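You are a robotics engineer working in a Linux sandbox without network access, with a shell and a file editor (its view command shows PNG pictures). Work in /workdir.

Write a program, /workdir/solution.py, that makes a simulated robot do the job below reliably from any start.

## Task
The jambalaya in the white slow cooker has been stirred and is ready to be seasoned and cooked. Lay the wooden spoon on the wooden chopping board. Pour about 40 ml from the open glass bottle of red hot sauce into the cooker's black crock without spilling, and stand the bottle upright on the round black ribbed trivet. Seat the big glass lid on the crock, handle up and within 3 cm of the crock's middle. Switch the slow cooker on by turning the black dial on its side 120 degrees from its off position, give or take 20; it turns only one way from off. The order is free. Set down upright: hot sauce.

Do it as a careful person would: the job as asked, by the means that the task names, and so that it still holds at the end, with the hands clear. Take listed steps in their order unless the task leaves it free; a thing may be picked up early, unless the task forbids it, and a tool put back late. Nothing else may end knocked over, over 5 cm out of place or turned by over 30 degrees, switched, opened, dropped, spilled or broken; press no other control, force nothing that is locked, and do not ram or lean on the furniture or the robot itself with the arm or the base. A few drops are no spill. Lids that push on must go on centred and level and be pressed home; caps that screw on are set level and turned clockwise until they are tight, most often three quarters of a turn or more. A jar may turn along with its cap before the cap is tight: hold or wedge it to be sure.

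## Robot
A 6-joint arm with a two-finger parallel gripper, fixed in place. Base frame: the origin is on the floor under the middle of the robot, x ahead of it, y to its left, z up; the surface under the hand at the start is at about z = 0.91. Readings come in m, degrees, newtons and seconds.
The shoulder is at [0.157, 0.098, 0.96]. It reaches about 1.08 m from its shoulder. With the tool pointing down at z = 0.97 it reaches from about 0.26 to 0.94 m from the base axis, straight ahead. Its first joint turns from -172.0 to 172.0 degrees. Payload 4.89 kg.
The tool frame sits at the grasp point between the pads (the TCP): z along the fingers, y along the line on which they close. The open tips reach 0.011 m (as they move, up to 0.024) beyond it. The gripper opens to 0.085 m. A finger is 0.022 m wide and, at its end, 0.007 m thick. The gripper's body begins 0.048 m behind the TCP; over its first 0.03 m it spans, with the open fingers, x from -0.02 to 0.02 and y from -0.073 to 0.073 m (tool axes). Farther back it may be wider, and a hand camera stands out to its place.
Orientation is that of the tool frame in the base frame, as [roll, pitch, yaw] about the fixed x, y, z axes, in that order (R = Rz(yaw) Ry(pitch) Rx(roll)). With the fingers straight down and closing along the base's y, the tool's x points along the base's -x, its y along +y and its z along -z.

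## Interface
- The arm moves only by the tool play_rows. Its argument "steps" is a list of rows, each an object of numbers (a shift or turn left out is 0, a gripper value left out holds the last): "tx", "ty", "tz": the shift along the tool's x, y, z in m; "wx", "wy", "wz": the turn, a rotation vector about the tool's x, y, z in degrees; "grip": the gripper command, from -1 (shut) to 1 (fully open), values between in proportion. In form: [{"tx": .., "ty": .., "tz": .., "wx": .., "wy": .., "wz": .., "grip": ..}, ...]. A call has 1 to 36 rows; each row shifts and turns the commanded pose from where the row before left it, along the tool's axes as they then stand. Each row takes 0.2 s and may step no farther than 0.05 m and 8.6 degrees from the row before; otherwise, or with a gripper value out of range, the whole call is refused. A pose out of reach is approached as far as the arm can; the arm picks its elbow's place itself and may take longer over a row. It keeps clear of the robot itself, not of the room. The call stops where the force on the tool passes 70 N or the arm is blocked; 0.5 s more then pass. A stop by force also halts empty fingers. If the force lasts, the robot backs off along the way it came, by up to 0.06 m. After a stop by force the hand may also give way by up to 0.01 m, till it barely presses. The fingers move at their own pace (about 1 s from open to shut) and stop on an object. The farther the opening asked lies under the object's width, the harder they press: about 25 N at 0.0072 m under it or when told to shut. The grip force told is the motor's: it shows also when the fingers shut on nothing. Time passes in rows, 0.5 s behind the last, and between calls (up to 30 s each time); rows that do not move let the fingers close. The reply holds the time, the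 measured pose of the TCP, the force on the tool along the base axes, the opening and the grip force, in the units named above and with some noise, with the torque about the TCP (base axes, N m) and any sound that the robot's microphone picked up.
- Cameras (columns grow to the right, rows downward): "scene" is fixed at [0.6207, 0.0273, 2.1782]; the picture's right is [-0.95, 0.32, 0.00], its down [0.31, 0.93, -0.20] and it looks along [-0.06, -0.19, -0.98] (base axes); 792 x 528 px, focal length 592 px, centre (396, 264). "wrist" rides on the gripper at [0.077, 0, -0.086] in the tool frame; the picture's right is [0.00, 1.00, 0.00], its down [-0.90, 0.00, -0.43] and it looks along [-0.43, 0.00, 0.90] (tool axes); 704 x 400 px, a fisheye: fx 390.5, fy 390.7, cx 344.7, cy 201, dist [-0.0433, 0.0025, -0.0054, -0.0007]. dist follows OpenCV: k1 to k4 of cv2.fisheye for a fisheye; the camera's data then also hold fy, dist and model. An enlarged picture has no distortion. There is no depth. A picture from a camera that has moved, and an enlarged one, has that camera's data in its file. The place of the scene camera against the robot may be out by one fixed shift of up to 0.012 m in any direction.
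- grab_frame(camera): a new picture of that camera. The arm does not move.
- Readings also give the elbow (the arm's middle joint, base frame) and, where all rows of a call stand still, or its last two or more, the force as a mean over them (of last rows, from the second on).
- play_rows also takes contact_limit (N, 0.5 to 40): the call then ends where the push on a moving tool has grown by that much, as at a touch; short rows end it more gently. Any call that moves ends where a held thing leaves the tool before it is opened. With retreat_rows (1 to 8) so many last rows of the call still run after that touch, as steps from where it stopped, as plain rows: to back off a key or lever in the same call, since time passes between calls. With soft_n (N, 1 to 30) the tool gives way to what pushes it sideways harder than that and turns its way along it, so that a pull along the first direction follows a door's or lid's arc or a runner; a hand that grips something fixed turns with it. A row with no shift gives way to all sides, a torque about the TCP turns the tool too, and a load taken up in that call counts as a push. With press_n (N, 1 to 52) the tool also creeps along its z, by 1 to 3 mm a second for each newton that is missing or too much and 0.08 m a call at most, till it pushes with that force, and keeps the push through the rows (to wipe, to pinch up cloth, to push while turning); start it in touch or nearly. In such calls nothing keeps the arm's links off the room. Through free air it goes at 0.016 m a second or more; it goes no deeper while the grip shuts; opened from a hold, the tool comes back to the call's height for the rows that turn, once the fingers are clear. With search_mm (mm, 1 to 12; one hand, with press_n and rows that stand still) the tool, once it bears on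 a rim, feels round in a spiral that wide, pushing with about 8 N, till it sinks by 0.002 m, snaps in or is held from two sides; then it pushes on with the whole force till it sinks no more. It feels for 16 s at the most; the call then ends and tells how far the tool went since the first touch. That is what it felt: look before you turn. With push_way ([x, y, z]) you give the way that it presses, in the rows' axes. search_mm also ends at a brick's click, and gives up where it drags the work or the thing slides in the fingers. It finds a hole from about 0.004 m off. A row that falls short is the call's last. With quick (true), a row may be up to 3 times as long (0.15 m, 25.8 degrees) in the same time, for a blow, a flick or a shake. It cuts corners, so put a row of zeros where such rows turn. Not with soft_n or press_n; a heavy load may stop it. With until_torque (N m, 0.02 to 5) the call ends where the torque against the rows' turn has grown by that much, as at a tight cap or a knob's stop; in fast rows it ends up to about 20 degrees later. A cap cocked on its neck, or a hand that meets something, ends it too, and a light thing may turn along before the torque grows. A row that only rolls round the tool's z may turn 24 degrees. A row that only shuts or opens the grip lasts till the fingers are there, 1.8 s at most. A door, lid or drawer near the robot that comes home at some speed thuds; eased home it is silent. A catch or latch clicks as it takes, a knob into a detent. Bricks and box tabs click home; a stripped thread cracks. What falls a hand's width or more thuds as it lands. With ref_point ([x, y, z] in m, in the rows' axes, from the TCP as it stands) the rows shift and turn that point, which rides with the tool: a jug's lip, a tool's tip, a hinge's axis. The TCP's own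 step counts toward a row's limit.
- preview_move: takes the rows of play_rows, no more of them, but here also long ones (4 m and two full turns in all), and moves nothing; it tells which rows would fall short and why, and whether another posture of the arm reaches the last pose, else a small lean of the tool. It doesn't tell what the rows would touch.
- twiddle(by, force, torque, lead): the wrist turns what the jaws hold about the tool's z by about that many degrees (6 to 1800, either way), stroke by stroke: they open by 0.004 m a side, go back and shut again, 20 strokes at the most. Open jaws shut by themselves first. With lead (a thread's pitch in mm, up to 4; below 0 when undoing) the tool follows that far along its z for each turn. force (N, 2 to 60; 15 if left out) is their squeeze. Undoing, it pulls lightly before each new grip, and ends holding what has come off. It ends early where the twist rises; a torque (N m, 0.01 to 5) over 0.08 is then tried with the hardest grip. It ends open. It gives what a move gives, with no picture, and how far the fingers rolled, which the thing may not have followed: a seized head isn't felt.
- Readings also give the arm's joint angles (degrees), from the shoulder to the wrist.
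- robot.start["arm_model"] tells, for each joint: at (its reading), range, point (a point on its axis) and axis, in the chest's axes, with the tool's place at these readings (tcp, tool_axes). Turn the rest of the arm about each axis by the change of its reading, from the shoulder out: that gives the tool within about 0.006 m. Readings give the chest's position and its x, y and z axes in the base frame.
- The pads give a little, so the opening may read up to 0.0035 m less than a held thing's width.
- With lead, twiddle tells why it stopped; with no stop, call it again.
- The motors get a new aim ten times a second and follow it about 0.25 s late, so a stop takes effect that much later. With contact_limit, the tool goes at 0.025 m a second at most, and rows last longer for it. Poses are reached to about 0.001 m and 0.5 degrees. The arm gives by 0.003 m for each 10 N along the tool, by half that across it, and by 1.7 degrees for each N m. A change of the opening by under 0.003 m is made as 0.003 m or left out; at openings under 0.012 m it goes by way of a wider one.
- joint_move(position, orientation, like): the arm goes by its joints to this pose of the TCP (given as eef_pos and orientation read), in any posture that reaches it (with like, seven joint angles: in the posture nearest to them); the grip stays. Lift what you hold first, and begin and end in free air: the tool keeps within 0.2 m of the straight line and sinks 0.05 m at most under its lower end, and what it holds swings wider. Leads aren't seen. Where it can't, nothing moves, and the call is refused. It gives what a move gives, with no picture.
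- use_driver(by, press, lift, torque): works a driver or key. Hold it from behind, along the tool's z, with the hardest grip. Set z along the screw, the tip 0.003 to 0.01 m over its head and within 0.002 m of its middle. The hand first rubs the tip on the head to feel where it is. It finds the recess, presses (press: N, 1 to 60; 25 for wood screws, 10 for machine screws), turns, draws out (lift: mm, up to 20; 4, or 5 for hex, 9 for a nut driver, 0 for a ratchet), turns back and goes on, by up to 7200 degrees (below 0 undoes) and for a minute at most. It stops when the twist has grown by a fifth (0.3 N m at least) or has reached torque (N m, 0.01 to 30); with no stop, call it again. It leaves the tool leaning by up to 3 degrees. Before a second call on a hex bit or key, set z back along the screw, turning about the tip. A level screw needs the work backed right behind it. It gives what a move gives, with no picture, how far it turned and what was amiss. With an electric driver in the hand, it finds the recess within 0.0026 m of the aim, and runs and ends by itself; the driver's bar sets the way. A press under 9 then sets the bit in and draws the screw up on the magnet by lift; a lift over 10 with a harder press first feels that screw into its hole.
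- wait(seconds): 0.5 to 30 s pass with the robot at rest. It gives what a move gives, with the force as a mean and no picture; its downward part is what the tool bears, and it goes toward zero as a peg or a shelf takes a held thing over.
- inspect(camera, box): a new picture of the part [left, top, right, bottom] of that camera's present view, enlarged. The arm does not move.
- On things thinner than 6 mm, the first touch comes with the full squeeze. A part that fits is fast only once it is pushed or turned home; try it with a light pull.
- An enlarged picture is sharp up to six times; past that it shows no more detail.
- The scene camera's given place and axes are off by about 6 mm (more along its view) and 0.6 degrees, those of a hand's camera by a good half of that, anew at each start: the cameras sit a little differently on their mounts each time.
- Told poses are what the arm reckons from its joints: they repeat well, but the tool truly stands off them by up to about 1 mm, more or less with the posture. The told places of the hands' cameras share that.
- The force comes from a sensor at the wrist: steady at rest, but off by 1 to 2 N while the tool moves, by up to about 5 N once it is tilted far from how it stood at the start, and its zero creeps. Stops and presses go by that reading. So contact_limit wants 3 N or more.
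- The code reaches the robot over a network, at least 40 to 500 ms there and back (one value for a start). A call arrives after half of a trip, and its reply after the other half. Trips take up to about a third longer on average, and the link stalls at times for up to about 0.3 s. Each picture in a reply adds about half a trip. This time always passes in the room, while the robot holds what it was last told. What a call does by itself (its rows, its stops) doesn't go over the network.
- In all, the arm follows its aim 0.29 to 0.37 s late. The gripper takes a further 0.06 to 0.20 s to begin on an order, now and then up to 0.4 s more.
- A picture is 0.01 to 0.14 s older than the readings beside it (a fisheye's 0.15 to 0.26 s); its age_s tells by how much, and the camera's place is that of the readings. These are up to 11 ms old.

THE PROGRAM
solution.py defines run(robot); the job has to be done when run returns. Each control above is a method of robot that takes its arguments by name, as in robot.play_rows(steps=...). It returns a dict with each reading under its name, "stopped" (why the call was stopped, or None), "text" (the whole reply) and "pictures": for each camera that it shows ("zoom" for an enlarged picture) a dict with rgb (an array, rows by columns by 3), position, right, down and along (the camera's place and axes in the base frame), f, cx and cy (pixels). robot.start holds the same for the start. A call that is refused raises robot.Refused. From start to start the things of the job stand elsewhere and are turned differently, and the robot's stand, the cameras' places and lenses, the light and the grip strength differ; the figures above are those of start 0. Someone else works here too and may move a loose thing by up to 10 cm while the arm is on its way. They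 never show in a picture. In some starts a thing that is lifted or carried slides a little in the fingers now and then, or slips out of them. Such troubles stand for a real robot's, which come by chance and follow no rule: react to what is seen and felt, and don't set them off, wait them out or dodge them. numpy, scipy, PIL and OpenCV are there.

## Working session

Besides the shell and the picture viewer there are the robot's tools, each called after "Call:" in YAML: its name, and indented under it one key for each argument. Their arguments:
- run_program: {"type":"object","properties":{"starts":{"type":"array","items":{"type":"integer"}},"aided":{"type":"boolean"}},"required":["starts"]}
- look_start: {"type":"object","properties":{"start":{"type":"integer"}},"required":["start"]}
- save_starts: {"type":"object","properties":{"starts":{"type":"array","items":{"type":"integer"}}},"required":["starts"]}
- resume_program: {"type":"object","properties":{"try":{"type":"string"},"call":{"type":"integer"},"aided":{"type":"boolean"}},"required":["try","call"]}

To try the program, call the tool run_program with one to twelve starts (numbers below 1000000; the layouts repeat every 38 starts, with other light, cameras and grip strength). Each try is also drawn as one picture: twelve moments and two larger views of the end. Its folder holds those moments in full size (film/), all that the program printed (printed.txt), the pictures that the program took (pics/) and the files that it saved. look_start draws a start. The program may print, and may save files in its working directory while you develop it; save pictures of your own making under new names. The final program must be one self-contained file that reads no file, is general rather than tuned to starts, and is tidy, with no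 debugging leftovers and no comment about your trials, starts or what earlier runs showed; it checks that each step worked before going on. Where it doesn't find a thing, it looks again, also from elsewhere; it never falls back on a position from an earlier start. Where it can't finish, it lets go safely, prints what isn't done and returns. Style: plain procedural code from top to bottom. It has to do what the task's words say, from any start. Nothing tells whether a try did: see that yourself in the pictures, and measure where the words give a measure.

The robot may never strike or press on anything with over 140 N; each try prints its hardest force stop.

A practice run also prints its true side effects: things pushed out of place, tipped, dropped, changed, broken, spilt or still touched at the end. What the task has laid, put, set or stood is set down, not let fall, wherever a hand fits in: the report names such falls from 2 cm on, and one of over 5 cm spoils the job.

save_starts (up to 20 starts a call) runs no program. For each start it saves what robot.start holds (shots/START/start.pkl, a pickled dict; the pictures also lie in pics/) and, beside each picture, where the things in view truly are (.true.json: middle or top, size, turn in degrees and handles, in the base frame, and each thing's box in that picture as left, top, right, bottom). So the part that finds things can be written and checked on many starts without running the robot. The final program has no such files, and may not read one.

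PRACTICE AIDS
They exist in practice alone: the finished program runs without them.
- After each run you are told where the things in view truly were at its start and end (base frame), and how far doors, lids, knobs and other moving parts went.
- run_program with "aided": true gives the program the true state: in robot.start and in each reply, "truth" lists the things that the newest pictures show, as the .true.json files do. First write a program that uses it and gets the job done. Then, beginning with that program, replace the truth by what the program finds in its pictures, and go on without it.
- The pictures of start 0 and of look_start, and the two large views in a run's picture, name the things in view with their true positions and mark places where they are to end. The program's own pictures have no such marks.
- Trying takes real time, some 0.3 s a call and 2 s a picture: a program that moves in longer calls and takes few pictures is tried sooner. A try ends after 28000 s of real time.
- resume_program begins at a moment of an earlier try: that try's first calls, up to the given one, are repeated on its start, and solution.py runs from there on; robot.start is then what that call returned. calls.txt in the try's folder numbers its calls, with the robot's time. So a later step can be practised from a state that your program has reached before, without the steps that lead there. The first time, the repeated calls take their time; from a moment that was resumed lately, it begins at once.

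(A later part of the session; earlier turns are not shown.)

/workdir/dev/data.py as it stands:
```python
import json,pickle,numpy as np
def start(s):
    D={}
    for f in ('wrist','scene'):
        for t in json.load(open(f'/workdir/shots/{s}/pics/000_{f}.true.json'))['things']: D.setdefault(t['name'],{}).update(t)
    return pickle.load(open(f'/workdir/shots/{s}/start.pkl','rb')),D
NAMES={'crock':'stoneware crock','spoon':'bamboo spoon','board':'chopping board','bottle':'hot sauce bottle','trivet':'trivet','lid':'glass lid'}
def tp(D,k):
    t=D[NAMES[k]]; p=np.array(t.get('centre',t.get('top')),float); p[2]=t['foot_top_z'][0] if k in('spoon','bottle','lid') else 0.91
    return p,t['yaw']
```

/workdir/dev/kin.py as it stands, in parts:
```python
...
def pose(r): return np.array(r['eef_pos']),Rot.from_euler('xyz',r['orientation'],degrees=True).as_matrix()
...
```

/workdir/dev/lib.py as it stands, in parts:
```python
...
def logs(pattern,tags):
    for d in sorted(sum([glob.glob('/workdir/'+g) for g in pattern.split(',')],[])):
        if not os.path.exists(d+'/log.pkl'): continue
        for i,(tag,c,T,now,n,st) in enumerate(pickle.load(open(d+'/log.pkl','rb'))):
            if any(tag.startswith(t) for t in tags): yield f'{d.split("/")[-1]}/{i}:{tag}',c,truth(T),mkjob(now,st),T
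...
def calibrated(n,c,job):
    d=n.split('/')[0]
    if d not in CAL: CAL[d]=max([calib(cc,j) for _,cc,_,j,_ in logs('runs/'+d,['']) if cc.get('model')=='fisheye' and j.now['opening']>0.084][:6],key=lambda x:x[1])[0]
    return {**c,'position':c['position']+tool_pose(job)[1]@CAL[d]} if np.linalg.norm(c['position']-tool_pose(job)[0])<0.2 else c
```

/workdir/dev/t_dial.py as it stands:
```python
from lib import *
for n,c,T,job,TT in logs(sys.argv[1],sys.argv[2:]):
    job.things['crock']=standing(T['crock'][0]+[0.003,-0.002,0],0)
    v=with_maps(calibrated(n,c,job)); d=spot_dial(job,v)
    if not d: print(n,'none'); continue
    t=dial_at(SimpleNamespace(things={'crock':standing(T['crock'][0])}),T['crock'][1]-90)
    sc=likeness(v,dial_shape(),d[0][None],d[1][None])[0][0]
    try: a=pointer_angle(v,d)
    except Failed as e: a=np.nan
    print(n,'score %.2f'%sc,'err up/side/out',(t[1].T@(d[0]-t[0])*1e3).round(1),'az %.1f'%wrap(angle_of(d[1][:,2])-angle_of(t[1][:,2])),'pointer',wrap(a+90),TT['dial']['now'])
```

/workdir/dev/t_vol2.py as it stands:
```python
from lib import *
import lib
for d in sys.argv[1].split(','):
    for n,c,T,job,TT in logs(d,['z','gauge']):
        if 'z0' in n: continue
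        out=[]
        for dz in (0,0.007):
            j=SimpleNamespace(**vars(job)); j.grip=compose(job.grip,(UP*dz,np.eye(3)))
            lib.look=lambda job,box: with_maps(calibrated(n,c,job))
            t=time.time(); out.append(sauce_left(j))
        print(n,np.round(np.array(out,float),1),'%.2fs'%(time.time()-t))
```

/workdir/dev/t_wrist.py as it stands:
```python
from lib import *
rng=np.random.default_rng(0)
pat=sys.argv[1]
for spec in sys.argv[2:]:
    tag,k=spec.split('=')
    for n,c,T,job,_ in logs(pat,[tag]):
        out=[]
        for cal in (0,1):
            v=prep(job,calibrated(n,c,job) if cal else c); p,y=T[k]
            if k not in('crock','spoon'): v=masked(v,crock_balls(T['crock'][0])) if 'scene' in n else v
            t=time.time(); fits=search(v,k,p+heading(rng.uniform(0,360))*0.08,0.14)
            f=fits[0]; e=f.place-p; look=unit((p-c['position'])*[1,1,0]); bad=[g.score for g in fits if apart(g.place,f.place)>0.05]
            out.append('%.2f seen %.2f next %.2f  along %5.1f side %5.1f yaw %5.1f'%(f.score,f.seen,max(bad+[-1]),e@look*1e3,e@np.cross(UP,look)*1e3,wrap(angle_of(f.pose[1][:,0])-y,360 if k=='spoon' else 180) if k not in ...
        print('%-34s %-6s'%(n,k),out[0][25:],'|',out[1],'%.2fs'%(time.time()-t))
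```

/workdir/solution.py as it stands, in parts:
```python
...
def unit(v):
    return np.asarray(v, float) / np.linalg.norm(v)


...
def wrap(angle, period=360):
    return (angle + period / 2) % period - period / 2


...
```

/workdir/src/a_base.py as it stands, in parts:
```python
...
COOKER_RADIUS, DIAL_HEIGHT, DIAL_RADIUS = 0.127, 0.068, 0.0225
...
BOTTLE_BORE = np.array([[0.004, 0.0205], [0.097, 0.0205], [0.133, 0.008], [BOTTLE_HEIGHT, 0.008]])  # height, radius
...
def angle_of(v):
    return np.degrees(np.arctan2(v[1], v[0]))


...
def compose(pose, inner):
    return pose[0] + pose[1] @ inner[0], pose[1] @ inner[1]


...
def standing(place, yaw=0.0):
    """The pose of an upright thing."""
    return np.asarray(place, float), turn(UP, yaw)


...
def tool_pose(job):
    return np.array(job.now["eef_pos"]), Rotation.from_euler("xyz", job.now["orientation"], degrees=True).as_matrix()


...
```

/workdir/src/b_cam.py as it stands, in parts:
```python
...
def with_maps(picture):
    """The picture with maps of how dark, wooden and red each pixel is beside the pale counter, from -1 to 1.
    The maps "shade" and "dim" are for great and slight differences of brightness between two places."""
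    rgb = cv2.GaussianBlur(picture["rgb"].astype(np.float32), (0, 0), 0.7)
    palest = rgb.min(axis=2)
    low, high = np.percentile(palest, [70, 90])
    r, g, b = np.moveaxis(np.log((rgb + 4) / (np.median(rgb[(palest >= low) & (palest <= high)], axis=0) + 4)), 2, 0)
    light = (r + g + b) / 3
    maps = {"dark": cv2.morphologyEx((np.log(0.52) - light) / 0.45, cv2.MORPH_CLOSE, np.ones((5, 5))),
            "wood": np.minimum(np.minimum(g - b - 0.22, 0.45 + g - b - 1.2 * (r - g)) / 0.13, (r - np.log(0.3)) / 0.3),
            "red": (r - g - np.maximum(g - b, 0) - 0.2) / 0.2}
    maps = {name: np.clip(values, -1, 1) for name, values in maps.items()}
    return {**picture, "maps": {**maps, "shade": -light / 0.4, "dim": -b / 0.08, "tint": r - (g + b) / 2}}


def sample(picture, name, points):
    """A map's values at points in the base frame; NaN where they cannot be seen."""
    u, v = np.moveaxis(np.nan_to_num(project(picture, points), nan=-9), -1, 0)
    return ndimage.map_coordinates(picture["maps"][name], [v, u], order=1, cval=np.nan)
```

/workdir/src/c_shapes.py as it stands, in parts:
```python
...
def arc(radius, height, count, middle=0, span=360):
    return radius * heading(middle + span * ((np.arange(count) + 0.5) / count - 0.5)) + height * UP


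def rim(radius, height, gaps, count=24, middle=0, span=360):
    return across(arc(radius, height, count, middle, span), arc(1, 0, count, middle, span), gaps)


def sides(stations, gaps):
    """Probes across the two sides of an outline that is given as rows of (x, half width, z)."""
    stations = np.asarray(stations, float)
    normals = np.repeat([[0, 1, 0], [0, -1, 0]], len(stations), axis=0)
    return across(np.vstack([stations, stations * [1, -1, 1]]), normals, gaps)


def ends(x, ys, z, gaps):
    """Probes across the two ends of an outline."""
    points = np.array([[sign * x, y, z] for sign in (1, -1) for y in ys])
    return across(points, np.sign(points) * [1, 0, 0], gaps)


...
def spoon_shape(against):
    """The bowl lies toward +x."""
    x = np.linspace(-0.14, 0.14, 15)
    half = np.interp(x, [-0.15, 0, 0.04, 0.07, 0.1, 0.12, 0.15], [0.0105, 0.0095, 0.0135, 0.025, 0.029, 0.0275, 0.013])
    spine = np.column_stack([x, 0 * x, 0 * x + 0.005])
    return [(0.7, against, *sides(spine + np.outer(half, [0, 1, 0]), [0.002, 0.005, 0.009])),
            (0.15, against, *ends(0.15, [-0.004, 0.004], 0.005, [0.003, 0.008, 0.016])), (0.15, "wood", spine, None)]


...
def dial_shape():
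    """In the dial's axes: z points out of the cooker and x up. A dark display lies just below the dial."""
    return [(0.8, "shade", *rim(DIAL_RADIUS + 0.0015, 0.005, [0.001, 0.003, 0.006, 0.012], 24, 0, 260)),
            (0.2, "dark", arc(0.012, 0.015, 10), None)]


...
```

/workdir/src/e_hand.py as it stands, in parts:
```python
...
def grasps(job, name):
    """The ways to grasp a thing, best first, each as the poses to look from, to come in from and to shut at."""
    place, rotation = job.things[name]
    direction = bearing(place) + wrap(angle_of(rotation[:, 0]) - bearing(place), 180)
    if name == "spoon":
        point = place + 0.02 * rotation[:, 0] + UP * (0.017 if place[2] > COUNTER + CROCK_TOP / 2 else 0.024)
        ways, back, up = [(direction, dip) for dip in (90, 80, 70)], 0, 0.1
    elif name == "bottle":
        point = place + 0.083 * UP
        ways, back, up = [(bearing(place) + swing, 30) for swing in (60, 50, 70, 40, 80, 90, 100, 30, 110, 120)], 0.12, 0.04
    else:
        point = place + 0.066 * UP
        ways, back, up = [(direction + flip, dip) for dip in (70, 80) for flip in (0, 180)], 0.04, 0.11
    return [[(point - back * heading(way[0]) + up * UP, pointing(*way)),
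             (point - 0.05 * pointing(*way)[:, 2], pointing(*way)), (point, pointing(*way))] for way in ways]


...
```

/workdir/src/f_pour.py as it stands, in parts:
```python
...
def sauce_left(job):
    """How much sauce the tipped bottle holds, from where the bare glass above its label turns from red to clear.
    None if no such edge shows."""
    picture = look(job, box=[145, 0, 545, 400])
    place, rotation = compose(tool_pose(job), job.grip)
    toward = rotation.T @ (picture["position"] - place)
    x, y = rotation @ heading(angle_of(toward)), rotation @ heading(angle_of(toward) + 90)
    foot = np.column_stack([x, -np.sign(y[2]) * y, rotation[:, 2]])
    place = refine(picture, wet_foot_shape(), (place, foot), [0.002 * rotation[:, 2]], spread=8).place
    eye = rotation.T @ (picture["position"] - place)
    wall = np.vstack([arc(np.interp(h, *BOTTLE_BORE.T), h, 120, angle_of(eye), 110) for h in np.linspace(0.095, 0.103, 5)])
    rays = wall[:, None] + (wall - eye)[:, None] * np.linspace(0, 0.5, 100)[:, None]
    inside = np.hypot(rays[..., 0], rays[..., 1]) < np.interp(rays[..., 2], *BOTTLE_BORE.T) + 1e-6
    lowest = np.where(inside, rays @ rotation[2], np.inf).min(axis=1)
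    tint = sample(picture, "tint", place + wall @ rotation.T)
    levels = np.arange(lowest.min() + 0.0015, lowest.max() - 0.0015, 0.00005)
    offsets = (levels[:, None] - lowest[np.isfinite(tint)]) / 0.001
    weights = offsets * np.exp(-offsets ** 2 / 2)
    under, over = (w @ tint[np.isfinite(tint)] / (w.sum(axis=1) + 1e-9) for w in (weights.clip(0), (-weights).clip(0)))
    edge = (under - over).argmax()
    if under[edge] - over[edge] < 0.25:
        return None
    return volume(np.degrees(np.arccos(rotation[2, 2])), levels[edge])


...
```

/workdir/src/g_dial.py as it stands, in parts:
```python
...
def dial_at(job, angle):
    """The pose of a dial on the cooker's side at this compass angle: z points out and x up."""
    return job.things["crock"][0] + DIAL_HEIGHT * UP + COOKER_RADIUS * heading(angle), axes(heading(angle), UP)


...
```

View /workdir/view/a.png

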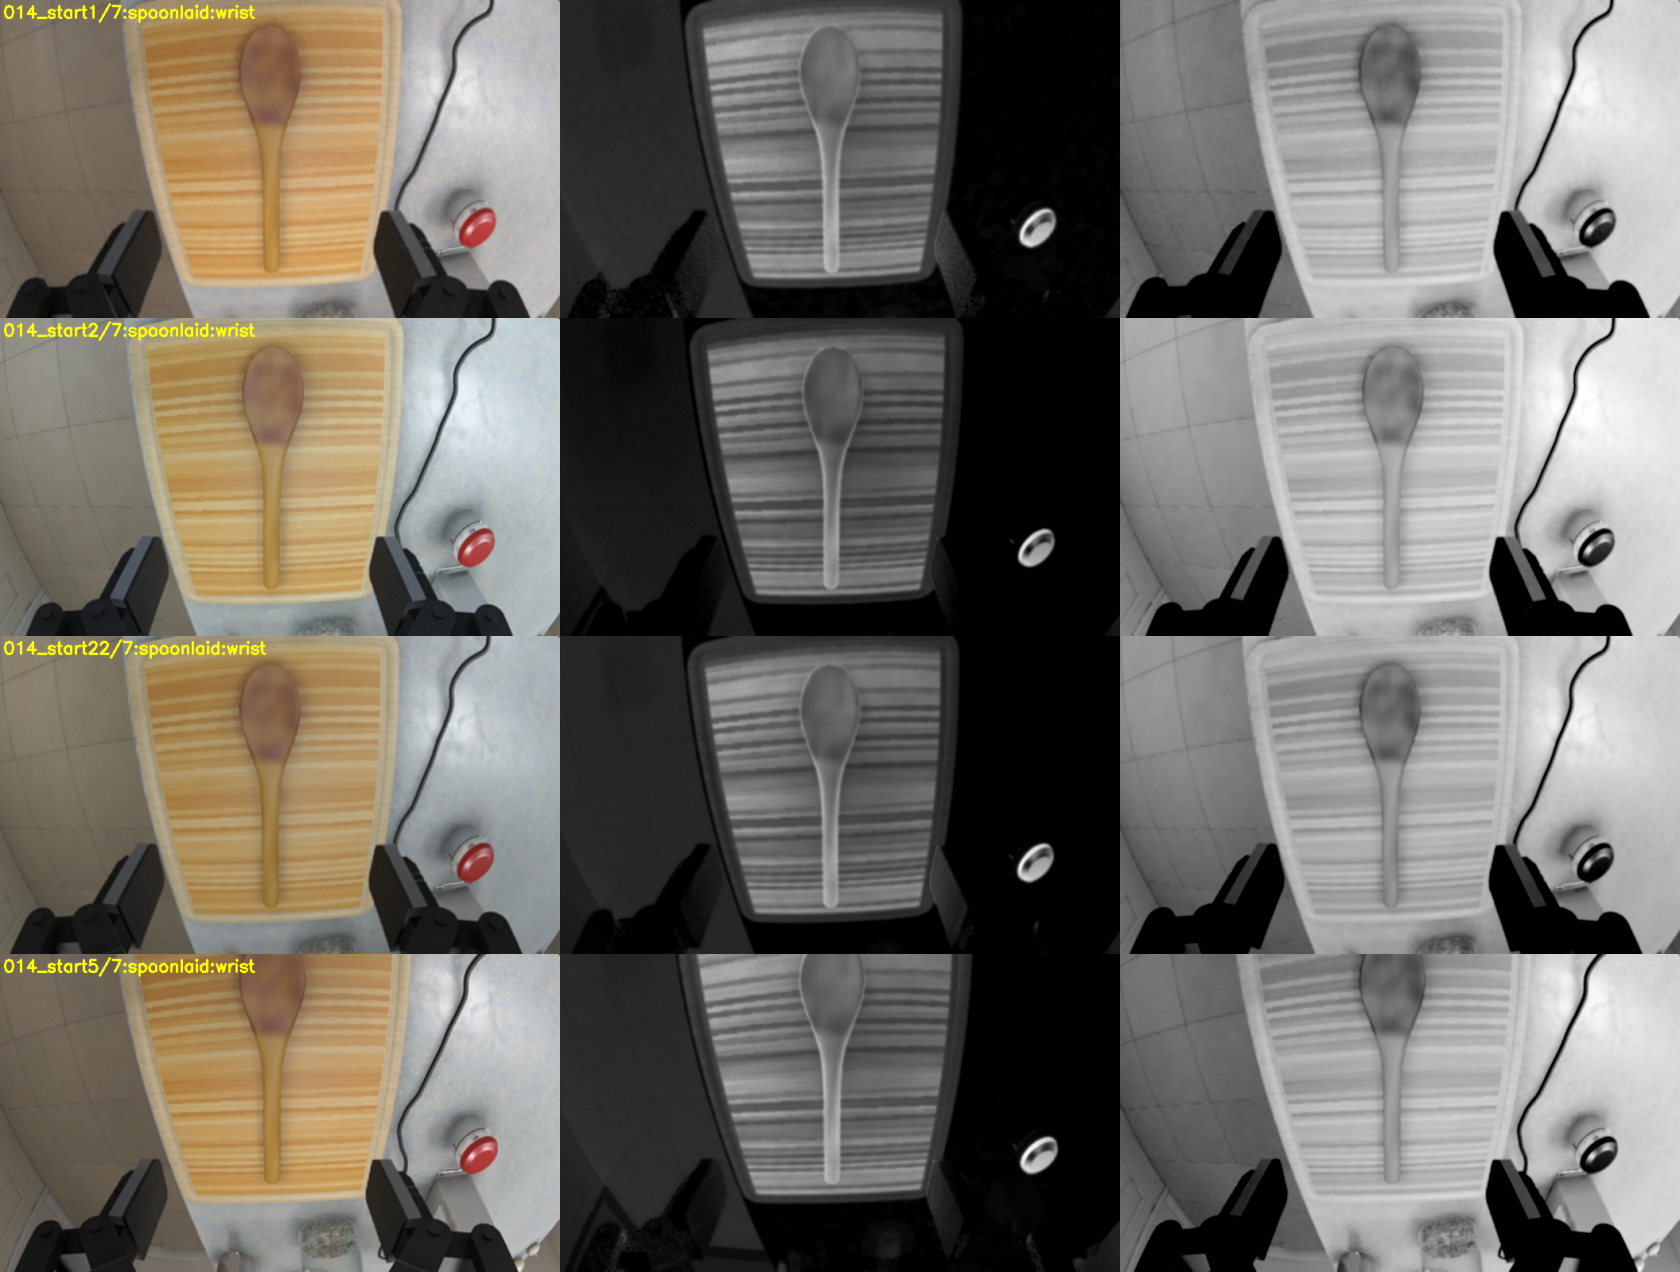

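```bash
cd /workdir && sed -i 's|"dim": -b / 0.08|"dim": -(r + g) / 0.16|' src/b_cam.py && cd dev && python t_wrist.py 'runs/014*' spoonlaid=spoon lid:=lid lidpre=lid && python - <<'E'
from lib import *
# radial profile of the dial
for n,c,T,job,TT in logs('runs/014*',['dialpre','dialend']):
    t=dial_at(SimpleNamespace(things={'crock':standing(T['crock'][0])}),T['crock'][1]-90)
    v=with_maps(calibrated(n,c,job))
    for mid in (0,90,-90):
        print(n,mid,np.array([np.nanmean(sample(v,'shade',t[0]+arc(r,0.003,7,mid,40)@t[1].T)) for r in np.arange(0.019,0.033,0.001)]).round(1))
E
python - <<'E'
import sys; sys.path.insert(0,'/workdir/dev')
from lib import *
for n,c,T,job,TT in logs('runs/014_start2*',['z72','z75','z86']):
    v=with_maps(calibrated(n,c,job)); place,rotation=compose(tool_pose(job),job.grip)
    eye = rotation.T @ (v["position"] - place)
    wall = np.vstack([arc(np.interp(h, *BOTTLE_BORE.T), h, 120, angle_of(eye), 110) for h in np.linspace(0.095, 0.103, 5)])
    rays = wall[:, None] + (wall - eye)[:, None] * np.linspace(0, 0.5, 100)[:, None]
    inside = np.hypot(rays[..., 0], rays[..., 1]) < np.interp(rays[..., 2], *BOTTLE_BORE.T) + 1e-6
    lowest = np.where(inside, rays @ rotation[2], np.inf).min(axis=1)
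    tint = sample(v, "tint", place + wall @ rotation.T); o=lowest.argsort()
    print(n,tint[o].reshape(-1,15).mean(1).round(1))
E
```

```text
014_start1/7:spoonlaid:wrist       spoon   along  11.8 side  -8.9 yaw -173.2 | 0.64 seen 1.00 next 0.45  along  -2.0 side  -0.8 yaw   0.6 0.66s
014_start2/7:spoonlaid:wrist       spoon   along  -2.5 side   2.3 yaw   3.4 | 0.57 seen 1.00 next 0.35  along  -3.6 side  -1.7 yaw   0.1 0.66s
014_start22/7:spoonlaid:wrist      spoon   along  -7.1 side   1.7 yaw   3.4 | 0.57 seen 1.00 next 0.37  along  -5.4 side   4.8 yaw   3.1 0.75s
014_start5/7:spoonlaid:wrist       spoon   along   3.6 side -11.2 yaw -174.2 | 0.44 seen 0.85 next 0.41  along  -8.3 side  -7.3 yaw -167.6 0.70s
014_start1/24:lid:wrist            lid     along   0.1 side  -2.0 yaw  25.3 | 0.72 seen 1.00 next 0.18  along   0.6 side   0.3 yaw  26.5 0.08s
014_start2/24:lid:wrist            lid     along   0.3 side  -1.2 yaw   6.3 | 0.68 seen 1.00 next 0.17  along  -3.6 side   1.9 yaw   7.6 0.08s
014_start22/24:lid:wrist           lid     along  -0.7 side  -1.3 yaw  82.9 | 0.64 seen 1.00 next 0.19  along   0.1 side  -4.6 yaw  77.6 0.08s
014_start5/24:lid:wrist            lid     along  -1.4 side  -3.0 yaw  19.1 | 0.76 seen 1.00 next 0.18  along   1.2 side   1.3 yaw  18.9 0.07s
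014_start1/25:lidpre:wrist         lid     along  -3.9 side  -0.2 yaw   0.8 | 0.62 seen 0.91 next 0.20  along  -1.5 side   0.4 yaw  -0.9 0.06s
014_start2/25:lidpre:wrist         lid     along   0.1 side  -1.5 yaw  -0.7 | 0.60 seen 0.91 next 0.15  along  -6.2 side  -0.3 yaw  -0.1 0.06s
014_start22/25:lidpre:wrist        lid     along  -5.3 side  -5.2 yaw  -3.3 | 0.65 seen 0.91 next 0.22  along  -2.9 side  -1.4 yaw  -1.8 0.08s
014_start5/25:lidpre:wrist         lid     along  -5.7 side  -3.4 yaw  -0.9 | 0.62 seen 0.91 next 0.22  along  -1.7 side   1.0 yaw  -1.7 0.07s
014_start1/30:dialpre:wrist 0 [5.2 5.  4.3 3.  2.4 2.5 3.6 2.5 1.4 1.2 1.1 0.9 0.8 0.7 0.8]
014_start1/30:dialpre:wrist 90 [2.4 2.5 2.4 1.8 2.3 2.2 1.3 1.2 1.  0.7 0.5 0.4 0.3 0.3 0.2]
014_start1/30:dialpre:wrist -90 [4.5 4.6 4.5 4.2 3.2 2.7 2.9 1.7 1.3 1.2 0.9 0.7 0.7 0.8 0.8]
014_start1/32:dialend:wrist 0 [5.2 5.  4.2 2.8 2.2 2.6 3.5 2.1 1.3 1.1 1.  0.9 0.7 0.7 0.7]
014_start1/32:dialend:wrist 90 [3.6 3.6 3.3 2.3 2.5 2.3 1.4 1.2 1.  0.7 0.5 0.4 0.3 0.2 0.2]
014_start1/32:dialend:wrist -90 [4.4 4.5 4.5 4.3 3.1 2.7 3.  1.7 1.4 1.2 0.9 0.7 0.7 0.9 0.8]
014_start2/30:dialpre:wrist 0 [5.  4.8 4.2 3.  2.2 2.7 3.6 1.6 1.  0.9 0.9 0.7 0.6 0.7 0.8]
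014_start2/30:dialpre:wrist 90 [2.2 2.2 2.6 2.  2.  2.9 1.4 1.1 1.1 0.7 0.5 0.4 0.3 0.2 0.2]
014_start2/30:dialpre:wrist -90 [4.4 4.4 4.4 4.  2.7 2.7 2.6 1.  1.  0.8 0.5 0.4 0.5 0.7 0.6]
014_start2/32:dialend:wrist 0 [5.  4.8 4.2 2.7 2.  2.6 3.3 1.4 0.9 0.8 0.7 0.6 0.5 0.6 0.7]
014_start2/32:dialend:wrist 90 [3.6 3.3 3.5 3.  2.  3.  1.8 1.1 1.1 0.8 0.5 0.4 0.3 0.2 0.2]
014_start2/32:dialend:wrist -90 [4.6 4.5 4.4 3.5 2.4 3.1 1.8 0.9 1.  0.7 0.4 0.3 0.6 0.7 0.5]
014_start5/30:dialpre:wrist 0 [5.3 5.  4.  2.8 2.4 3.2 4.  1.7 1.2 1.1 1.  0.9 0.8 0.9 1. ]
014_start5/30:dialpre:wrist 90 [2.5 2.5 2.7 2.  2.1 2.8 1.5 1.2 1.2 0.8 0.6 0.4 0.3 0.2 0.2]
014_start5/30:dialpre:wrist -90 [4.7 4.8 4.7 3.6 2.6 3.4 2.  1.4 1.4 1.  0.7 0.7 0.9 0.9 0.8]
014_start5/32:dialend:wrist 0 [5.1 4.8 3.7 2.5 2.3 3.4 3.4 1.4 1.1 1.  1.  0.9 0.8 0.9 1. ]
014_start5/32:dialend:wrist 90 [3.9 3.7 3.8 2.7 2.2 3.2 1.6 1.2 1.2 0.8 0.6 0.4 0.3 0.2 0.2]
014_start5/32:dialend:wrist -90 [4.7 4.8 4.6 3.5 2.7 3.4 1.7 1.3 1.2 0.9 0.7 0.8 0.9 0.9 0.8]
014_start2/15:z72:zoom [ 0.4  0.4  0.5  0.5  0.5  0.5  0.6  0.7  0.6  0.6  0.7  0.7  0.9  0.9  0.8  0.8  0.6  0.   0.   0.   0.   0.   0.   0.   0.   0.   0.   0.   0.   0.   0.   0.   0.  -0.  -0.  -0.  -0.  -0.  -0.
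 -0. ]
014_start2/18:z86:zoom [ 1.4  1.3  0.8  0.5  0.4  0.5  0.5  0.5  0.5  0.6  0.7  0.7  0.7  0.7  0.8  0.8  0.7  0.7  0.7  0.7  0.9  0.7  0.4  0.1  0.   0.   0.   0.   0.   0.   0.   0.   0.   0.   0.  -0.  -0.  -0.  -0.
 -0. ]
014_start2/19:z75:zoom [ 0.4  0.4  0.5  0.5  0.5  0.5  0.5  0.6  0.7  0.6  0.7  0.7  0.6  0.8  0.6  0.2  0.2  0.2  0.1  0.1  0.1  0.1  0.1  0.   0.   0.   0.   0.   0.   0.   0.   0.   0.   0.   0.  -0.  -0.  -0.  -0.
 -0. ]
014_start22/15:z72:zoom [ 1.5  0.7  0.4  0.4  0.4  0.4  0.5  0.6  0.5  0.6  0.5  0.6  0.7  0.7  0.7  0.7  0.7  0.7  0.7  0.6  0.1  0.   0.   0.   0.   0.   0.1  0.   0.   0.   0.   0.   0.   0.   0.   0.   0.  -0.  -0.
 -0. ]
014_start22/18:z86:zoom [ 1.3  1.2  1.1  1.   0.9  0.4  0.5  0.5  0.5  0.6  0.6  0.6  0.6  0.7  0.8  0.8  0.7  0.7  0.7  0.7  0.7  0.7  0.7  0.3  0.1  0.1  0.1  0.   0.   0.   0.   0.   0.   0.   0.   0.   0.   0.   0.
 -0. ]
014_start22/19:z75:zoom [ 1.6  1.   0.5  0.4  0.4  0.4  0.5  0.5  0.5  0.6  0.6  0.5  0.7  0.8  0.5  0.8  0.5  0.2  0.2  0.2  0.1  0.1  0.1  0.1  0.1  0.1  0.1  0.   0.   0.   0.1  0.   0.   0.   0.   0.   0.   0.  -0.
 -0. ]
```

```bash
cd /workdir && python - <<'E'
p='src/c_shapes.py'; s=open(p).read()
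def rep(a,b):
    global s
    assert s.count(a)==1,(s.count(a),a); s=s.replace(a,b)
rep('''    return [(0.7, against, *sides(spine + np.outer(half, [0, 1, 0]), [0.002, 0.005, 0.009])),
            (0.15, against, *ends(0.15, [-0.004, 0.004], 0.005, [0.003, 0.008, 0.016])), (0.15, "wood", spine, None)]''',
'''    outline = spine + np.outer(half, [0, 1, 0])
    return [(0.45, against, *sides(outline, [0.002, 0.005, 0.009])),
            (0.25, against, np.vstack([spine, spine]), sides(outline, [0.016])[1]),
            (0.15, against, *ends(0.15, [-0.004, 0.004], 0.005, [0.003, 0.008, 0.016])), (0.15, "wood", spine, None)]''')
rep('''    return [(0.8, "shade", *rim(DIAL_RADIUS + 0.0015, 0.005, [0.001, 0.003, 0.006, 0.012], 24, 0, 260)),
            (0.2, "dark", arc(0.012, 0.015, 10), None)]''','''    return [(0.5, "dark", *rim(0.025, 0.003, [0.0007, 0.002, 0.005], 24, 0, 270)),
            (0.35, "shade", *rim(0.025, 0.003, [0.005, 0.012], 24, 0, 250)), (0.15, "dark", arc(0.012, 0.015, 10), None)]''')
open(p,'w').write(s)
p='src/f_pour.py'; s=open(p).read()
rep('''    tint = sample(picture, "tint", place + wall @ rotation.T)
''','''    tint = sample(picture, "tint", place + wall @ rotation.T).clip(0, 0.6)
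''')
rep("< 0.25:","< 0.2:")
open(p,'w').write(s)
E
cd dev;  python t_vol2.py 'runs/014_start2*,runs/014_start5'; python t_wrist.py 'runs/014*' spoonlaid=spoon crock=spoon spoonpre=spoon;  python t_dial.py 'runs/014*' dial
```

```text
014_start2/14:z60:zoom [111.9 111.8] 0.08s
014_start2/15:z72:zoom [112.4 112.4] 0.07s
014_start2/16:z78:zoom [115.5 115.5] 0.07s
014_start2/17:z82:zoom [119.6 119.6] 0.07s
014_start2/18:z86:zoom [103.7 103.7] 0.08s
014_start2/19:z75:zoom [99.1 99.1] 0.07s
014_start22/14:z60:zoom [119.3 119.3] 0.07s
014_start22/15:z72:zoom [120.3 120.6] 0.07s
014_start22/16:z78:zoom [132.2 132.2] 0.07s
014_start22/17:z82:zoom [136.5 133.4] 0.08s
014_start22/18:z86:zoom [107.5 107.5] 0.07s
014_start22/19:z75:zoom [102.5 102.3] 0.07s
014_start5/14:z60:zoom [122.1 122.2] 0.08s
014_start5/15:z72:zoom [122.5 122.5] 0.08s
014_start5/16:z78:zoom [129.4 129.4] 0.08s
014_start5/17:z82:zoom [130.3 130.3] 0.12s
014_start5/18:z86:zoom [101.6 101.6] 0.08s
014_start5/19:z75:zoom [97.4 97.6] 0.08s
014_start1/7:spoonlaid:wrist       spoon   along  -8.8 side   1.9 yaw   3.9 | 0.69 seen 1.00 next 0.45  along  -1.9 side  -0.9 yaw   0.6 0.85s
014_start2/7:spoonlaid:wrist       spoon   along  -3.1 side   1.7 yaw   3.0 | 0.64 seen 1.00 next 0.42  along  -3.1 side  -1.9 yaw  -0.3 0.87s
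014_start22/7:spoonlaid:wrist      spoon    along  -7.3 side   1.0 yaw   2.9 | 0.65 seen 1.00 next 0.42  along  -5.1 side   4.5 yaw   3.1 0.92s
014_start5/7:spoonlaid:wrist       spoon   along   4.1 side  -3.8 yaw   0.1 | 0.66 seen 0.87 next 0.45  along   7.8 side  -0.4 yaw   0.2 0.88s
014_start1/2:crock:wrist           spoon    along   4.0 side  -3.0 yaw   0.0 | 0.87 seen 1.00 next 0.51  along   3.7 side  -0.7 yaw   0.1 0.90s
014_start2/2:crock:wrist           spoon   along   3.3 side  -3.1 yaw  -0.4 | 0.86 seen 1.00 next 0.48  along   1.2 side  -1.0 yaw  -0.4 1.11s
014_start22/2:crock:wrist          spoon    along  -0.1 side  -4.8 yaw  -0.3 | 0.90 seen 1.00 next 0.52  along   1.9 side  -1.2 yaw  -0.4 0.93s
014_start5/2:crock:wrist           spoon   along   2.7 side  -3.4 yaw  -0.2 | 0.89 seen 1.00 next 0.53  along   8.7 side   0.9 yaw  -0.2 0.91s
014_start1/3:spoonpre:wrist        spoon   along  24.1 side  -2.4 yaw   0.2 | 0.82 seen 0.81 next 0.62  along   3.4 side   0.5 yaw  -0.3 0.73s
014_start2/3:spoonpre:wrist        spoon   along  -4.6 side  -2.9 yaw   0.1 | 0.75 seen 0.79 next 0.67  along  27.9 side  -0.7 yaw  -0.4 0.75s
014_start22/3:spoonpre:wrist       spoon   along   9.1 side  -3.6 yaw  -0.4 | 0.80 seen 0.79 next 0.64  along  -3.8 side   0.0 yaw  -0.2 0.96s
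014_start5/3:spoonpre:wrist        spoon   along   4.1 side  -3.2 yaw  -0.8 | 0.76 seen 0.76 next 0.57  along  -7.6 side  -0.1 yaw  -0.0 0.77s
014_start1/29:dial:wrist score 0.75 err up/side/out [ 5.4 -2.9 -1. ] az 2.9 pointer -20.0 0.0
014_start1/30:dialpre:wrist score 0.77 err up/side/out [ 1.6 -0.6 -1. ] az 1.8 pointer -2.0 0.0
014_start1/31:dialopen:wrist score 0.73 err up/side/out [ 0.1  0.1 -1. ] az 1.5 pointer 62.0 61.0
014_start1/32:dialend:wrist score 0.80 err up/side/out [ 1.3 -0.5 -1. ] az 1.8 pointer 120.0 120.6
014_start2/29:dial:wrist score 0.80 err up/side/out [ 4.3 -3.1 -1. ] az 3.0 pointer -20.0 0.0
014_start2/30:dialpre:wrist score 0.82 err up/side/out [ 1.1 -0.5 -1. ] az 1.8 pointer -2.0 0.0
014_start2/31:dialopen:wrist score 0.76 err up/side/out [-0.2  0.1 -1. ] az 1.5 pointer 62.0 60.1
014_start2/32:dialend:wrist score 0.85 err up/side/out [ 0.9  0.1 -1. ] az 1.5 pointer 120.0 120.2
014_start22/29:dial:wrist score 0.78 err up/side/out [ 2.8 -2.  -3.2] az 1.7 pointer -26.0 0.0
014_start22/30:dial:wrist score 0.78 err up/side/out [ 3.1 -2.2 -3.2] az 1.8 pointer -26.0 0.0
014_start5/29:dial:wrist score 0.74 err up/side/out [ 5.5 -2.3 -1. ] az 2.6 pointer -20.0 0.0
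014_start5/30:dialpre:wrist score 0.78 err up/side/out [ 1.1 -0.1 -1. ] az 1.6 pointer -2.0 0.0
014_start5/31:dialopen:wrist score 0.73 err up/side/out [-0.5  0.1 -0.9] az 1.5 pointer 60.0 59.0
014_start5/32:dialend:wrist score 0.81 err up/side/out [ 0.9  0.2 -1. ] az 1.5 pointer 120.0 119.2
```

```bash
cd /workdir && sed -i 's|for dip in (90, 80, 70)\], 0, 0.1$|for dip in (90, 80, 70)], 0.055, 0.14|' src/e_hand.py && grep -n "0.055, 0.14" src/e_hand.py && cat > dev/spy.py <<'E'


# ---------------------------------------------------------------- development only: logging against the truth
import pickle,sys,traceback
np.set_printoptions(suppress=True,linewidth=200,precision=3)
NAMES={'stoneware crock':'crock','bamboo spoon':'spoon','chopping board':'board','hot sauce bottle':'bottle','trivet':'trivet','glass lid':'lid','heat dial':'dial'}
def _stack():
    f=sys._getframe(); out=[]; job=None; name=''
    while f:
        if 'job' in f.f_locals and f.f_code.co_name not in('_stack','w','<genexpr>','<listcomp>'):
            job=f.f_locals['job']; out.append(f.f_code.co_name)
            if not name and f.f_code.co_name in('find','take'): name=f.f_locals['name']
        f=f.f_back
    return [o for o in out if o not in('look','pause','follow','move','run')],name,job
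class Spy:
    def __init__(s,robot):
        s.robot=robot; s.Refused=robot.Refused; s.start=robot.start; s.T={}; s.calls=[]; s.pics=[]; s.n=0; s.last={}; s.now=robot.start
        s.take('start',robot.start)
    def take(s,name,r):
        for t in r.get('truth',[]) or []:
            if t['name'] in NAMES: s.T[NAMES[t['name']]]={**s.T.get(NAMES[t['name']],{}),**t}
        if 'eef_pos' in r: s.now=r
        stack,thing,job=_stack(); where='<'.join(stack)
        tag=(stack[0] if stack else 'start')+'_'+thing+('+'+job.holding if job and job.holding else '')
        now={k:v for k,v in s.now.items() if k not in('pictures','truth','arm_model','text')}
        s.calls.append((s.n,name+' '+where,now,dict(s.T)))
        st=job and {k:pickle.loads(pickle.dumps(v)) for k,v in vars(job).items() if k not in('robot','now')}
        for cam,c in (r.get('pictures') or {}).items(): s.pics.append((tag+':'+cam,c,dict(s.T),now,s.n,st))
        tcp=np.array(now['eef_pos']); R=Rotation.from_euler('xyz',now['orientation'],degrees=True).as_matrix()
        for k,t in s.T.items():
            if k=='dial': continue
            p=np.array(t['top'] if k in('board','trivet') else t['centre']); rel=R.T@(p-tcp); held=bool(job and job.holding==k and now['gripper_force']>5)
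            if k in s.last:
                p0,rel0,held0,t0,tcp0=s.last[k]
                if held and held0:
                    if np.linalg.norm(rel-rel0)>0.0035: print(f'   !! call {s.n} t={now["time_s"]} {where} {k} SLID in hand',(rel-rel0).round(4),'tilt',t.get('tilt'),'foot',t.get('foot_top_z'))
                elif np.linalg.norm(p-p0)>0.0035 and not (held and not held0) and not (held0 and np.linalg.norm(p-p0)<0.009): print(f'   !! call {s.n} t={now["time_s"]} {name} {where} {k} MOVED',p0,'->',p,'yaw',t0['yaw'],t['yaw'],'tilt',t.get('tilt'),'held',held0,held,'tcp',tcp0,tcp,'dist %.3f %.3f'%(np.linalg.norm(tcp0-p0),np.linalg.norm(tcp-p0)))
            s.last[k]=(p,rel,held,t,tcp)
        if r.get('heard'): print(f'   .. call {s.n} heard',r['heard'])
        if r.get('stopped'): print(f'   .. call {s.n} {where} tcp',tcp,r['stopped'][:70],now['ft_force'],now['opening'])
        s.n+=1
    def __getattr__(s,name):
        f=getattr(s.robot,name)
        def g(**kw):
            r=f(**kw); s.take(name,r); return r
        return g
    def save(s):
        pickle.dump(s.pics,open('log.pkl','wb')); pickle.dump(s.calls,open('calls.pkl','wb'))
def _watch(fn,after):
    f=globals()[fn]
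    def w(*a,**k):
        r=f(*a,**k); after(r,*a); return r
    globals()[fn]=w
_fits=[None]
_watch('search',lambda r,*a:_fits.__setitem__(0,r))
def _spot(r,job,name,picture):
    t=job.robot.T.get(name); f=_fits[0]; s=f'{job.robot.n} spot {name} (hold {job.holding}) off {r if r is None else round(r,3)} '+(' '.join('%.2f'%x.score for x in f))+(' seen %.2f'%f[0].seen if f else '')
    if t and f:
        e=(f[0].place-np.array(t.get('centre',t.get('top'))))[:2]; d=unit((f[0].place-picture['position'])[:2])
        s+=' err along %.1f side %.1f'%(e@d*1e3,(d[0]*e[1]-d[1]*e[0])*1e3)+(' yaw %.1f'%wrap(angle_of(f[0].pose[1][:,0])-t['yaw'],360 if name=='spoon' else 180) if name in('spoon','board','crock') else '')
    print(s)
_watch('spot',_spot)
_watch('handle_direction',lambda r,*a:print('   handle',r,'true',SPY.T.get('lid',{}).get('yaw',np.nan)%180))
_watch('sauce_left',lambda r,job:print(f'{job.robot.n} sauce',r and round(r,1),'tilt %.1f'%np.degrees(np.arccos(compose(tool_pose(job),job.grip)[1][2,2])),'true tilt',SPY.T.get('bottle',{}).get('tilt')))
_watch('tip',lambda r,job,d,t:print('      tip %.1f'%t))
_watch('pointer_angle',lambda r,*a:print('   pointer',wrap(r+90),'true',SPY.T.get('dial',{}).get('now')))
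_watch('dial_reach',lambda r,job,d:print('      dial reach',r[:2]))
_watch('take',lambda r,job,n,*a:print(f'{job.robot.n} took {n} width',job.width,'force',job.now['gripper_force'],'mount',job.mount*1e3,'%.2f'%job.mount_score))
_watch('put',lambda r,job,p:print(f'{job.robot.n} put t=',job.now['time_s']))
_run=run
def run(robot):
    global SPY
    SPY=Spy(robot)
    try: _run(SPY)
    finally: SPY.save()
E
cat > dev/mk.sh <<'E'
#!/bin/sh
# mk.sh [dev]
cd /workdir; cat src/[a-y]_*.py > solution.py
[ "$1" = dev ] && cat dev/spy.py >> solution.py
python -c "import ast;ast.parse(open('solution.py').read())"; wc solution.py
E
dev/mk.sh dev; python -m pyflakes solution.py 2>&1 | head
```

```text
20:        ways, back, up = [(direction, dip) for dip in (90, 80, 70)], 0.055, 0.14
 1126  6854 55051 solution.py
python3.13: No module named pyflakes
```

Call:
run_program:
  starts: [3,4]
  aided: true

```text
start 3: the program ran to its end; ended at 459 s after 222 calls; force stops 0; side effects: none; picture: runs/015_start3/film.png
truly, at the start (base frame, m): bamboo spoon middle [0.73, -0.2, 1.113], turned 165.0 degrees; chopping board top [0.45, -0.59, 0.92], turned -93.0 degrees; hot sauce bottle middle [0.321, -0.354, 1.001], turned 87.0 degrees; stoneware crock middle [0.75, -0.2, 1.043], turned 161.0 degrees; trivet top [0.4, -0.191, 0.928], turned 81.0 degrees; glass lid middle [0.419, 0.298, 0.949], turned -60.0 degrees; crock rim top [0.75, -0.2, 1.097], turned -90.0 degrees; heat dial middle [0.793, -0.074, 0.978], turned to 0.0 degrees (shut 0.0, open 180.0)
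truly, at the end (base frame, m): bamboo spoon middle [0.456, -0.582, 0.925], turned 89.0 degrees; chopping board top [0.45, -0.59, 0.92], turned -93.0 degrees; hot sauce bottle middle [0.398, -0.189, 1.019], turned 71.0 degrees; stoneware crock middle [0.75, -0.2, 1.043], turned 161.0 degrees; trivet top [0.4, -0.191, 0.928], turned 81.0 degrees; glass lid middle [0.753, -0.2, 1.136], turned 164.0 degrees; crock rim top [0.75, -0.2, 1.097], turned -90.0 degrees; heat dial middle [0.794, -0.074, 0.978], turned to 113.7 degrees (shut 0.0, open 180.0); slow cooker middle [0.75, -0.2, 0.998], turned 161.0 degrees
truly, parts that move: heat dial turns from 0 (shut) to 180 (open) degrees: 0 at the start, 0 to 121.3 on the way, 113.7 at the end; kitchen timer's dial turns from 0 (shut) to 355 (open) degrees: 0 at the start, 0 to 0 on the way, 0 at the end; top island drawer unit drawer slides from 0 (shut) to 475 (open) mm: 0 at the start, 0 to 0 on the way, 0 at the end; second island drawer unit drawer slides from 0 (shut) to 475 (open) mm: 0 at the start, 0 to 0 on the way, 0 at the end
7.6 yaw 2.8
   .. call 99 lower<put<lay_spoon tcp [ 0.456 -0.564  0.945] stopped in row 16: the force on the tool changed by as much as was ask [-0.3, -0.5, 0.5] 0.0256
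103 put t= 204.6
106 spot spoon (hold None) off 0.009 0.75 0.50 0.46 seen 1.00 err along -8.4 side 2.2 yaw -1.0
106 spot board (hold None) off 0.013 0.59 0.59 0.32 seen 0.84 err along 5.7 side -5.1 yaw 2.4
109 spot bottle (hold None) off 0.012 0.62 0.27 0.23 seen 1.00 err along 2.5 side 0.9
112 spot bottle (hold None) off 0.003 0.61 0.48 0.48 seen 1.00 err along 2.1 side -0.4
118 took bottle width 0.0447 force 35.9 mount [-1.818 -2.182  8.495] 0.75
122 spot crock (hold bottle) off 0.007 0.52 0.49 0.49 seen 0.46 err along 6.5 side 3.3 yaw 80.6
      tip 60.0
127 sauce 131.1 tilt 59.9 true tilt 60
      tip 60.0
131 sauce 131.9 tilt 60.3 true tilt 60
      tip 85.4
      tip 75.5
137 sauce 118.1 tilt 75.7 true tilt 76
      tip 87.5
      tip 75.5
143 sauce 92.1 tilt 75.6 true tilt 76
      tip 0.0
147 spot trivet (hold bottle) off 0.015 0.49 0.17 0.17 seen 0.56 err along -0.0 side 2.4
   .. call 148 lower<put<season tcp [ 0.4   -0.188  1.012] stopped in row 18: the force on the tool changed by as much as was ask [3.4, -1.8, -2.1] 0.0447
152 put t= 321.6
155 spot bottle (hold None) off 0.002 0.63 0.18 0.06 seen 1.00 err along 2.4 side 0.7
155 spot trivet (hold None) off 0.002 0.56 0.51 0.20 seen 1.00 err along -3.1 side 0.5
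158 spot lid (hold None) off 0.016 0.54 0.39 0.23 seen 1.00 err along -0.5 side -4.3
   handle 114 true 120.0
161 spot lid (hold None) off 0.002 0.68 0.26 0.16 seen 0.92 err along -2.0 side -0.6
167 took lid width 0.0124 force 36.9 mount [-1.818 -2.182  8.495] 0.75
171 spot crock (hold lid) off 0.008 0.59 0.47 0.25 seen 0.46 err along -1.2 side 0.6 yaw 10.2
   .. call 172 lower<put<cover tcp [ 0.751 -0.199  1.164] stopped in row 18: the force on the tool changed by as much as was ask [-0.7, 0.1, -4.7] 0.0124
176 put t= 378.2
179 spot crock (hold None) off 0.003 0.70 0.70 0.70 seen 0.95 err along 2.2 side 0.8 yaw 3.6
179 spot lid (hold None) off 0.006 0.98 0.18 0.17 seen 1.00 err along 1.5 side -0.3
182 spot crock (hold None) off 0.001 0.70 0.70 0.70 seen 0.93 err along 1.7 side 0.9 yaw -4.8
      dial reach (30, -10)
   pointer -6.0 true 0.0
      dial reach (30, 0)
   .. call 196 heard click
   .. call 204 heard click
      dial reach (30, 0)
   pointer 122.0 true 120.7
      dial reach (30, 0)
      dial reach (30, 0)
   pointer 116.0 true 113.7
Done, with 40 ml poured.

start 4: the program ran to its end; ended at 4 s after 2 calls; force stops 0; side effects: none; picture: runs/015_start4/film.png
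truly, at the start (base frame, m): bamboo spoon middle [0.78, -0.25, 1.113], turned 165.0 degrees; chopping board top [0.5, -0.64, 0.92], turned -93.0 degrees; hot sauce bottle middle [0.492, -0.385, 1.001], turned -139.0 degrees; stoneware crock middle [0.8, -0.25, 1.043], turned 161.0 degrees; trivet top [0.5, -0.21, 0.928], turned -90.0 degrees; glass lid middle [0.463, 0.125, 0.949], turned 62.0 degrees; crock rim top [0.8, -0.25, 1.097], turned -90.0 degrees; heat dial middle [0.843, -0.124, 0.978], turned to 0.0 degrees (shut 0.0, open 180.0); trivet middle [0.5, -0.21, 0.919], turned -90.0 degrees
truly, at the end (base frame, m): bamboo spoon middle [0.78, -0.25, 1.113], turned 165.0 degrees; chopping board top [0.5, -0.64, 0.92], turned -93.0 degrees; hot sauce bottle middle [0.492, -0.385, 1.001], turned -139.0 degrees; stoneware crock middle [0.8, -0.25, 1.043], turned 161.0 degrees; trivet top [0.5, -0.21, 0.928], turned -90.0 degrees; glass lid middle [0.463, 0.125, 0.949], turned 62.0 degrees; crock rim top [0.8, -0.25, 1.097], turned -90.0 degrees; heat dial middle [0.843, -0.124, 0.978], turned to 0.0 degrees (shut 0.0, open 180.0); trivet middle [0.5, -0.21, 0.919], turned -90.0 degrees
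truly, parts that move: heat dial turns from 0 (shut) to 180 (open) degrees: 0 at the start, 0 to 0 on the way, 0 at the end
there is no clear way for the arm
there is no clear way for the arm
there is no clear way for the arm
there is no clear way for the arm
Not done: spoon on the board; sauce poured and bottle on the trivet; lid on the crock; cooker switched on (0 ml poured).
```

```bash
cd /workdir && head -60 runs/015_start3/printed.txt; grep -c . runs/015_start3/calls.txt
```

```text
4 spot crock (hold None) off 0.01 0.71 0.71 0.71 seen 0.92 err along 1.7 side 0.1 yaw -0.7
7 spot spoon (hold None) off 0.017 0.85 0.61 0.53 seen 0.92 err along 5.2 side 0.3 yaw -0.2
10 spot spoon (hold None) off 0.001 0.91 0.64 0.62 seen 1.00 err along 4.6 side -0.1 yaw -0.2
16 took spoon width 0.0256 force 36.5 mount [-2.    -2.247  8.   ] 0.70
19 spot board (hold spoon) off None 0.40 0.33 0.32 seen 0.33 err along 3.6 side 5.2 yaw 5.0
24 spot board (hold spoon) off None 0.37 0.31 0.22 seen 0.31 err along 1.1 side -1.2 yaw 6.3
27 spot board (hold spoon) off None 0.39 0.33 0.32 seen 0.32 err along 4.5 side 5.2 yaw 5.2
30 spot board (hold spoon) off None 0.35 0.29 0.23 seen 0.32 err along -2.0 side -9.9 yaw 1.9
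33 spot board (hold spoon) off None 0.25 0.19 0.13 seen 0.25 err along 6.3 side -16.8 yaw 3.0
36 spot board (hold spoon) off 0.107 0.51 0.48 0.48 seen 0.38 err along 64.5 side 33.5 yaw -87.0
39 spot board (hold spoon) off None 0.41 0.38 0.26 seen 0.30 err along -3.1 side 9.3 yaw 3.9
42 spot board (hold spoon) off None 0.14 0.07 0.03 seen 0.33 err along 247.1 side 571.9 yaw 9.4
45 spot board (hold spoon) off None 0.40 0.40 0.27 seen 0.56 err along -8.9 side 63.3 yaw -87.0
48 spot board (hold spoon) off None 0.19 0.14 0.12 seen 0.22 err along 176.0 side -116.1 yaw -87.3
52 spot board (hold spoon) off None 0.13 0.09 0.08 seen 0.16 err along 848.1 side 232.2 yaw -24.2
55 spot board (hold spoon) off None 0.19 0.16 0.14 seen 0.20 err along 1045.3 side 686.5 yaw 0.5
59 spot board (hold spoon) off None 0.04 0.04 0.03 seen 0.28 err along 489.2 side 459.6 yaw 32.1
62 spot board (hold spoon) off None 0.05 0.02 0.01 seen 0.03 err along -169.4 side 84.1 yaw 33.0
65 spot board (hold spoon) off None 0.16 0.12 0.00 seen 0.61 err along -158.3 side 19.5 yaw 30.4
69 spot board (hold spoon) off None 0.11 0.11 0.07 seen 0.13 err along 333.2 side 678.7 yaw -36.2
72 spot board (hold spoon) off None 0.09 0.08 0.07 seen 0.25 err along 920.3 side 62.4 yaw -43.0
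the board was not found
   .. call 74 lower<put_back tcp [ 0.716 -0.197  1.128] stopped in row 22: the force on the tool changed by as much as was ask [-0.8, 0.1, -0.5] 0.0256
81 spot crock (hold None) off 0.002 0.69 0.69 0.69 seen 0.95 err along 0.0 side 0.7 yaw -10.2
84 spot spoon (hold None) off 0.007 0.90 0.56 0.52 seen 1.00 err along -1.8 side 1.8 yaw -0.0
87 spot spoon (hold None) off 0.005 0.92 0.65 0.59 seen 1.00 err along 2.7 side 0.8 yaw 0.0
93 took spoon width 0.0256 force 36.9 mount [-2.292 -2.012  8.   ] 0.72
98 spot board (hold spoon) off 0.015 0.45 0.45 0.36 seen 0.46 err along 4.0 side 7.6 yaw 2.8
   .. call 99 lower<put<lay_spoon tcp [ 0.456 -0.564  0.945] stopped in row 16: the force on the tool changed by as much as was ask [-0.3, -0.5, 0.5] 0.0256
103 put t= 204.6
106 spot spoon (hold None) off 0.009 0.75 0.50 0.46 seen 1.00 err along -8.4 side 2.2 yaw -1.0
106 spot board (hold None) off 0.013 0.59 0.59 0.32 seen 0.84 err along 5.7 side -5.1 yaw 2.4
109 spot bottle (hold None) off 0.012 0.62 0.27 0.23 seen 1.00 err along 2.5 side 0.9
112 spot bottle (hold None) off 0.003 0.61 0.48 0.48 seen 1.00 err along 2.1 side -0.4
118 took bottle width 0.0447 force 35.9 mount [-1.818 -2.182  8.495] 0.75
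122 spot crock (hold bottle) off 0.007 0.52 0.49 0.49 seen 0.46 err along 6.5 side 3.3 yaw 80.6
      tip 60.0
127 sauce 131.1 tilt 59.9 true tilt 60
      tip 60.0
131 sauce 131.9 tilt 60.3 true tilt 60
      tip 85.4
      tip 75.5
137 sauce 118.1 tilt 75.7 true tilt 76
      tip 87.5
      tip 75.5
143 sauce 92.1 tilt 75.6 true tilt 76
      tip 0.0
147 spot trivet (hold bottle) off 0.015 0.49 0.17 0.17 seen 0.56 err along -0.0 side 2.4
   .. call 148 lower<put<season tcp [ 0.4   -0.188  1.012] stopped in row 18: the force on the tool changed by as much as was ask [3.4, -1.8, -2.1] 0.0447
152 put t= 321.6
155 spot bottle (hold None) off 0.002 0.63 0.18 0.06 seen 1.00 err along 2.4 side 0.7
155 spot trivet (hold None) off 0.002 0.56 0.51 0.20 seen 1.00 err along -3.1 side 0.5
158 spot lid (hold None) off 0.016 0.54 0.39 0.23 seen 1.00 err along -0.5 side -4.3
   handle 114 true 120.0
161 spot lid (hold None) off 0.002 0.68 0.26 0.16 seen 0.92 err along -2.0 side -0.6
167 took lid width 0.0124 force 36.9 mount [-1.818 -2.182  8.495] 0.75
171 spot crock (hold lid) off 0.008 0.59 0.47 0.25 seen 0.46 err along -1.2 side 0.6 yaw 10.2
   .. call 172 lower<put<cover tcp [ 0.751 -0.199  1.164] stopped in row 18: the force on the tool changed by as much as was ask [-0.7, 0.1, -4.7] 0.0124
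176 put t= 378.2
179 spot crock (hold None) off 0.003 0.70 0.70 0.70 seen 0.95 err along 2.2 side 0.8 yaw 3.6
222
```

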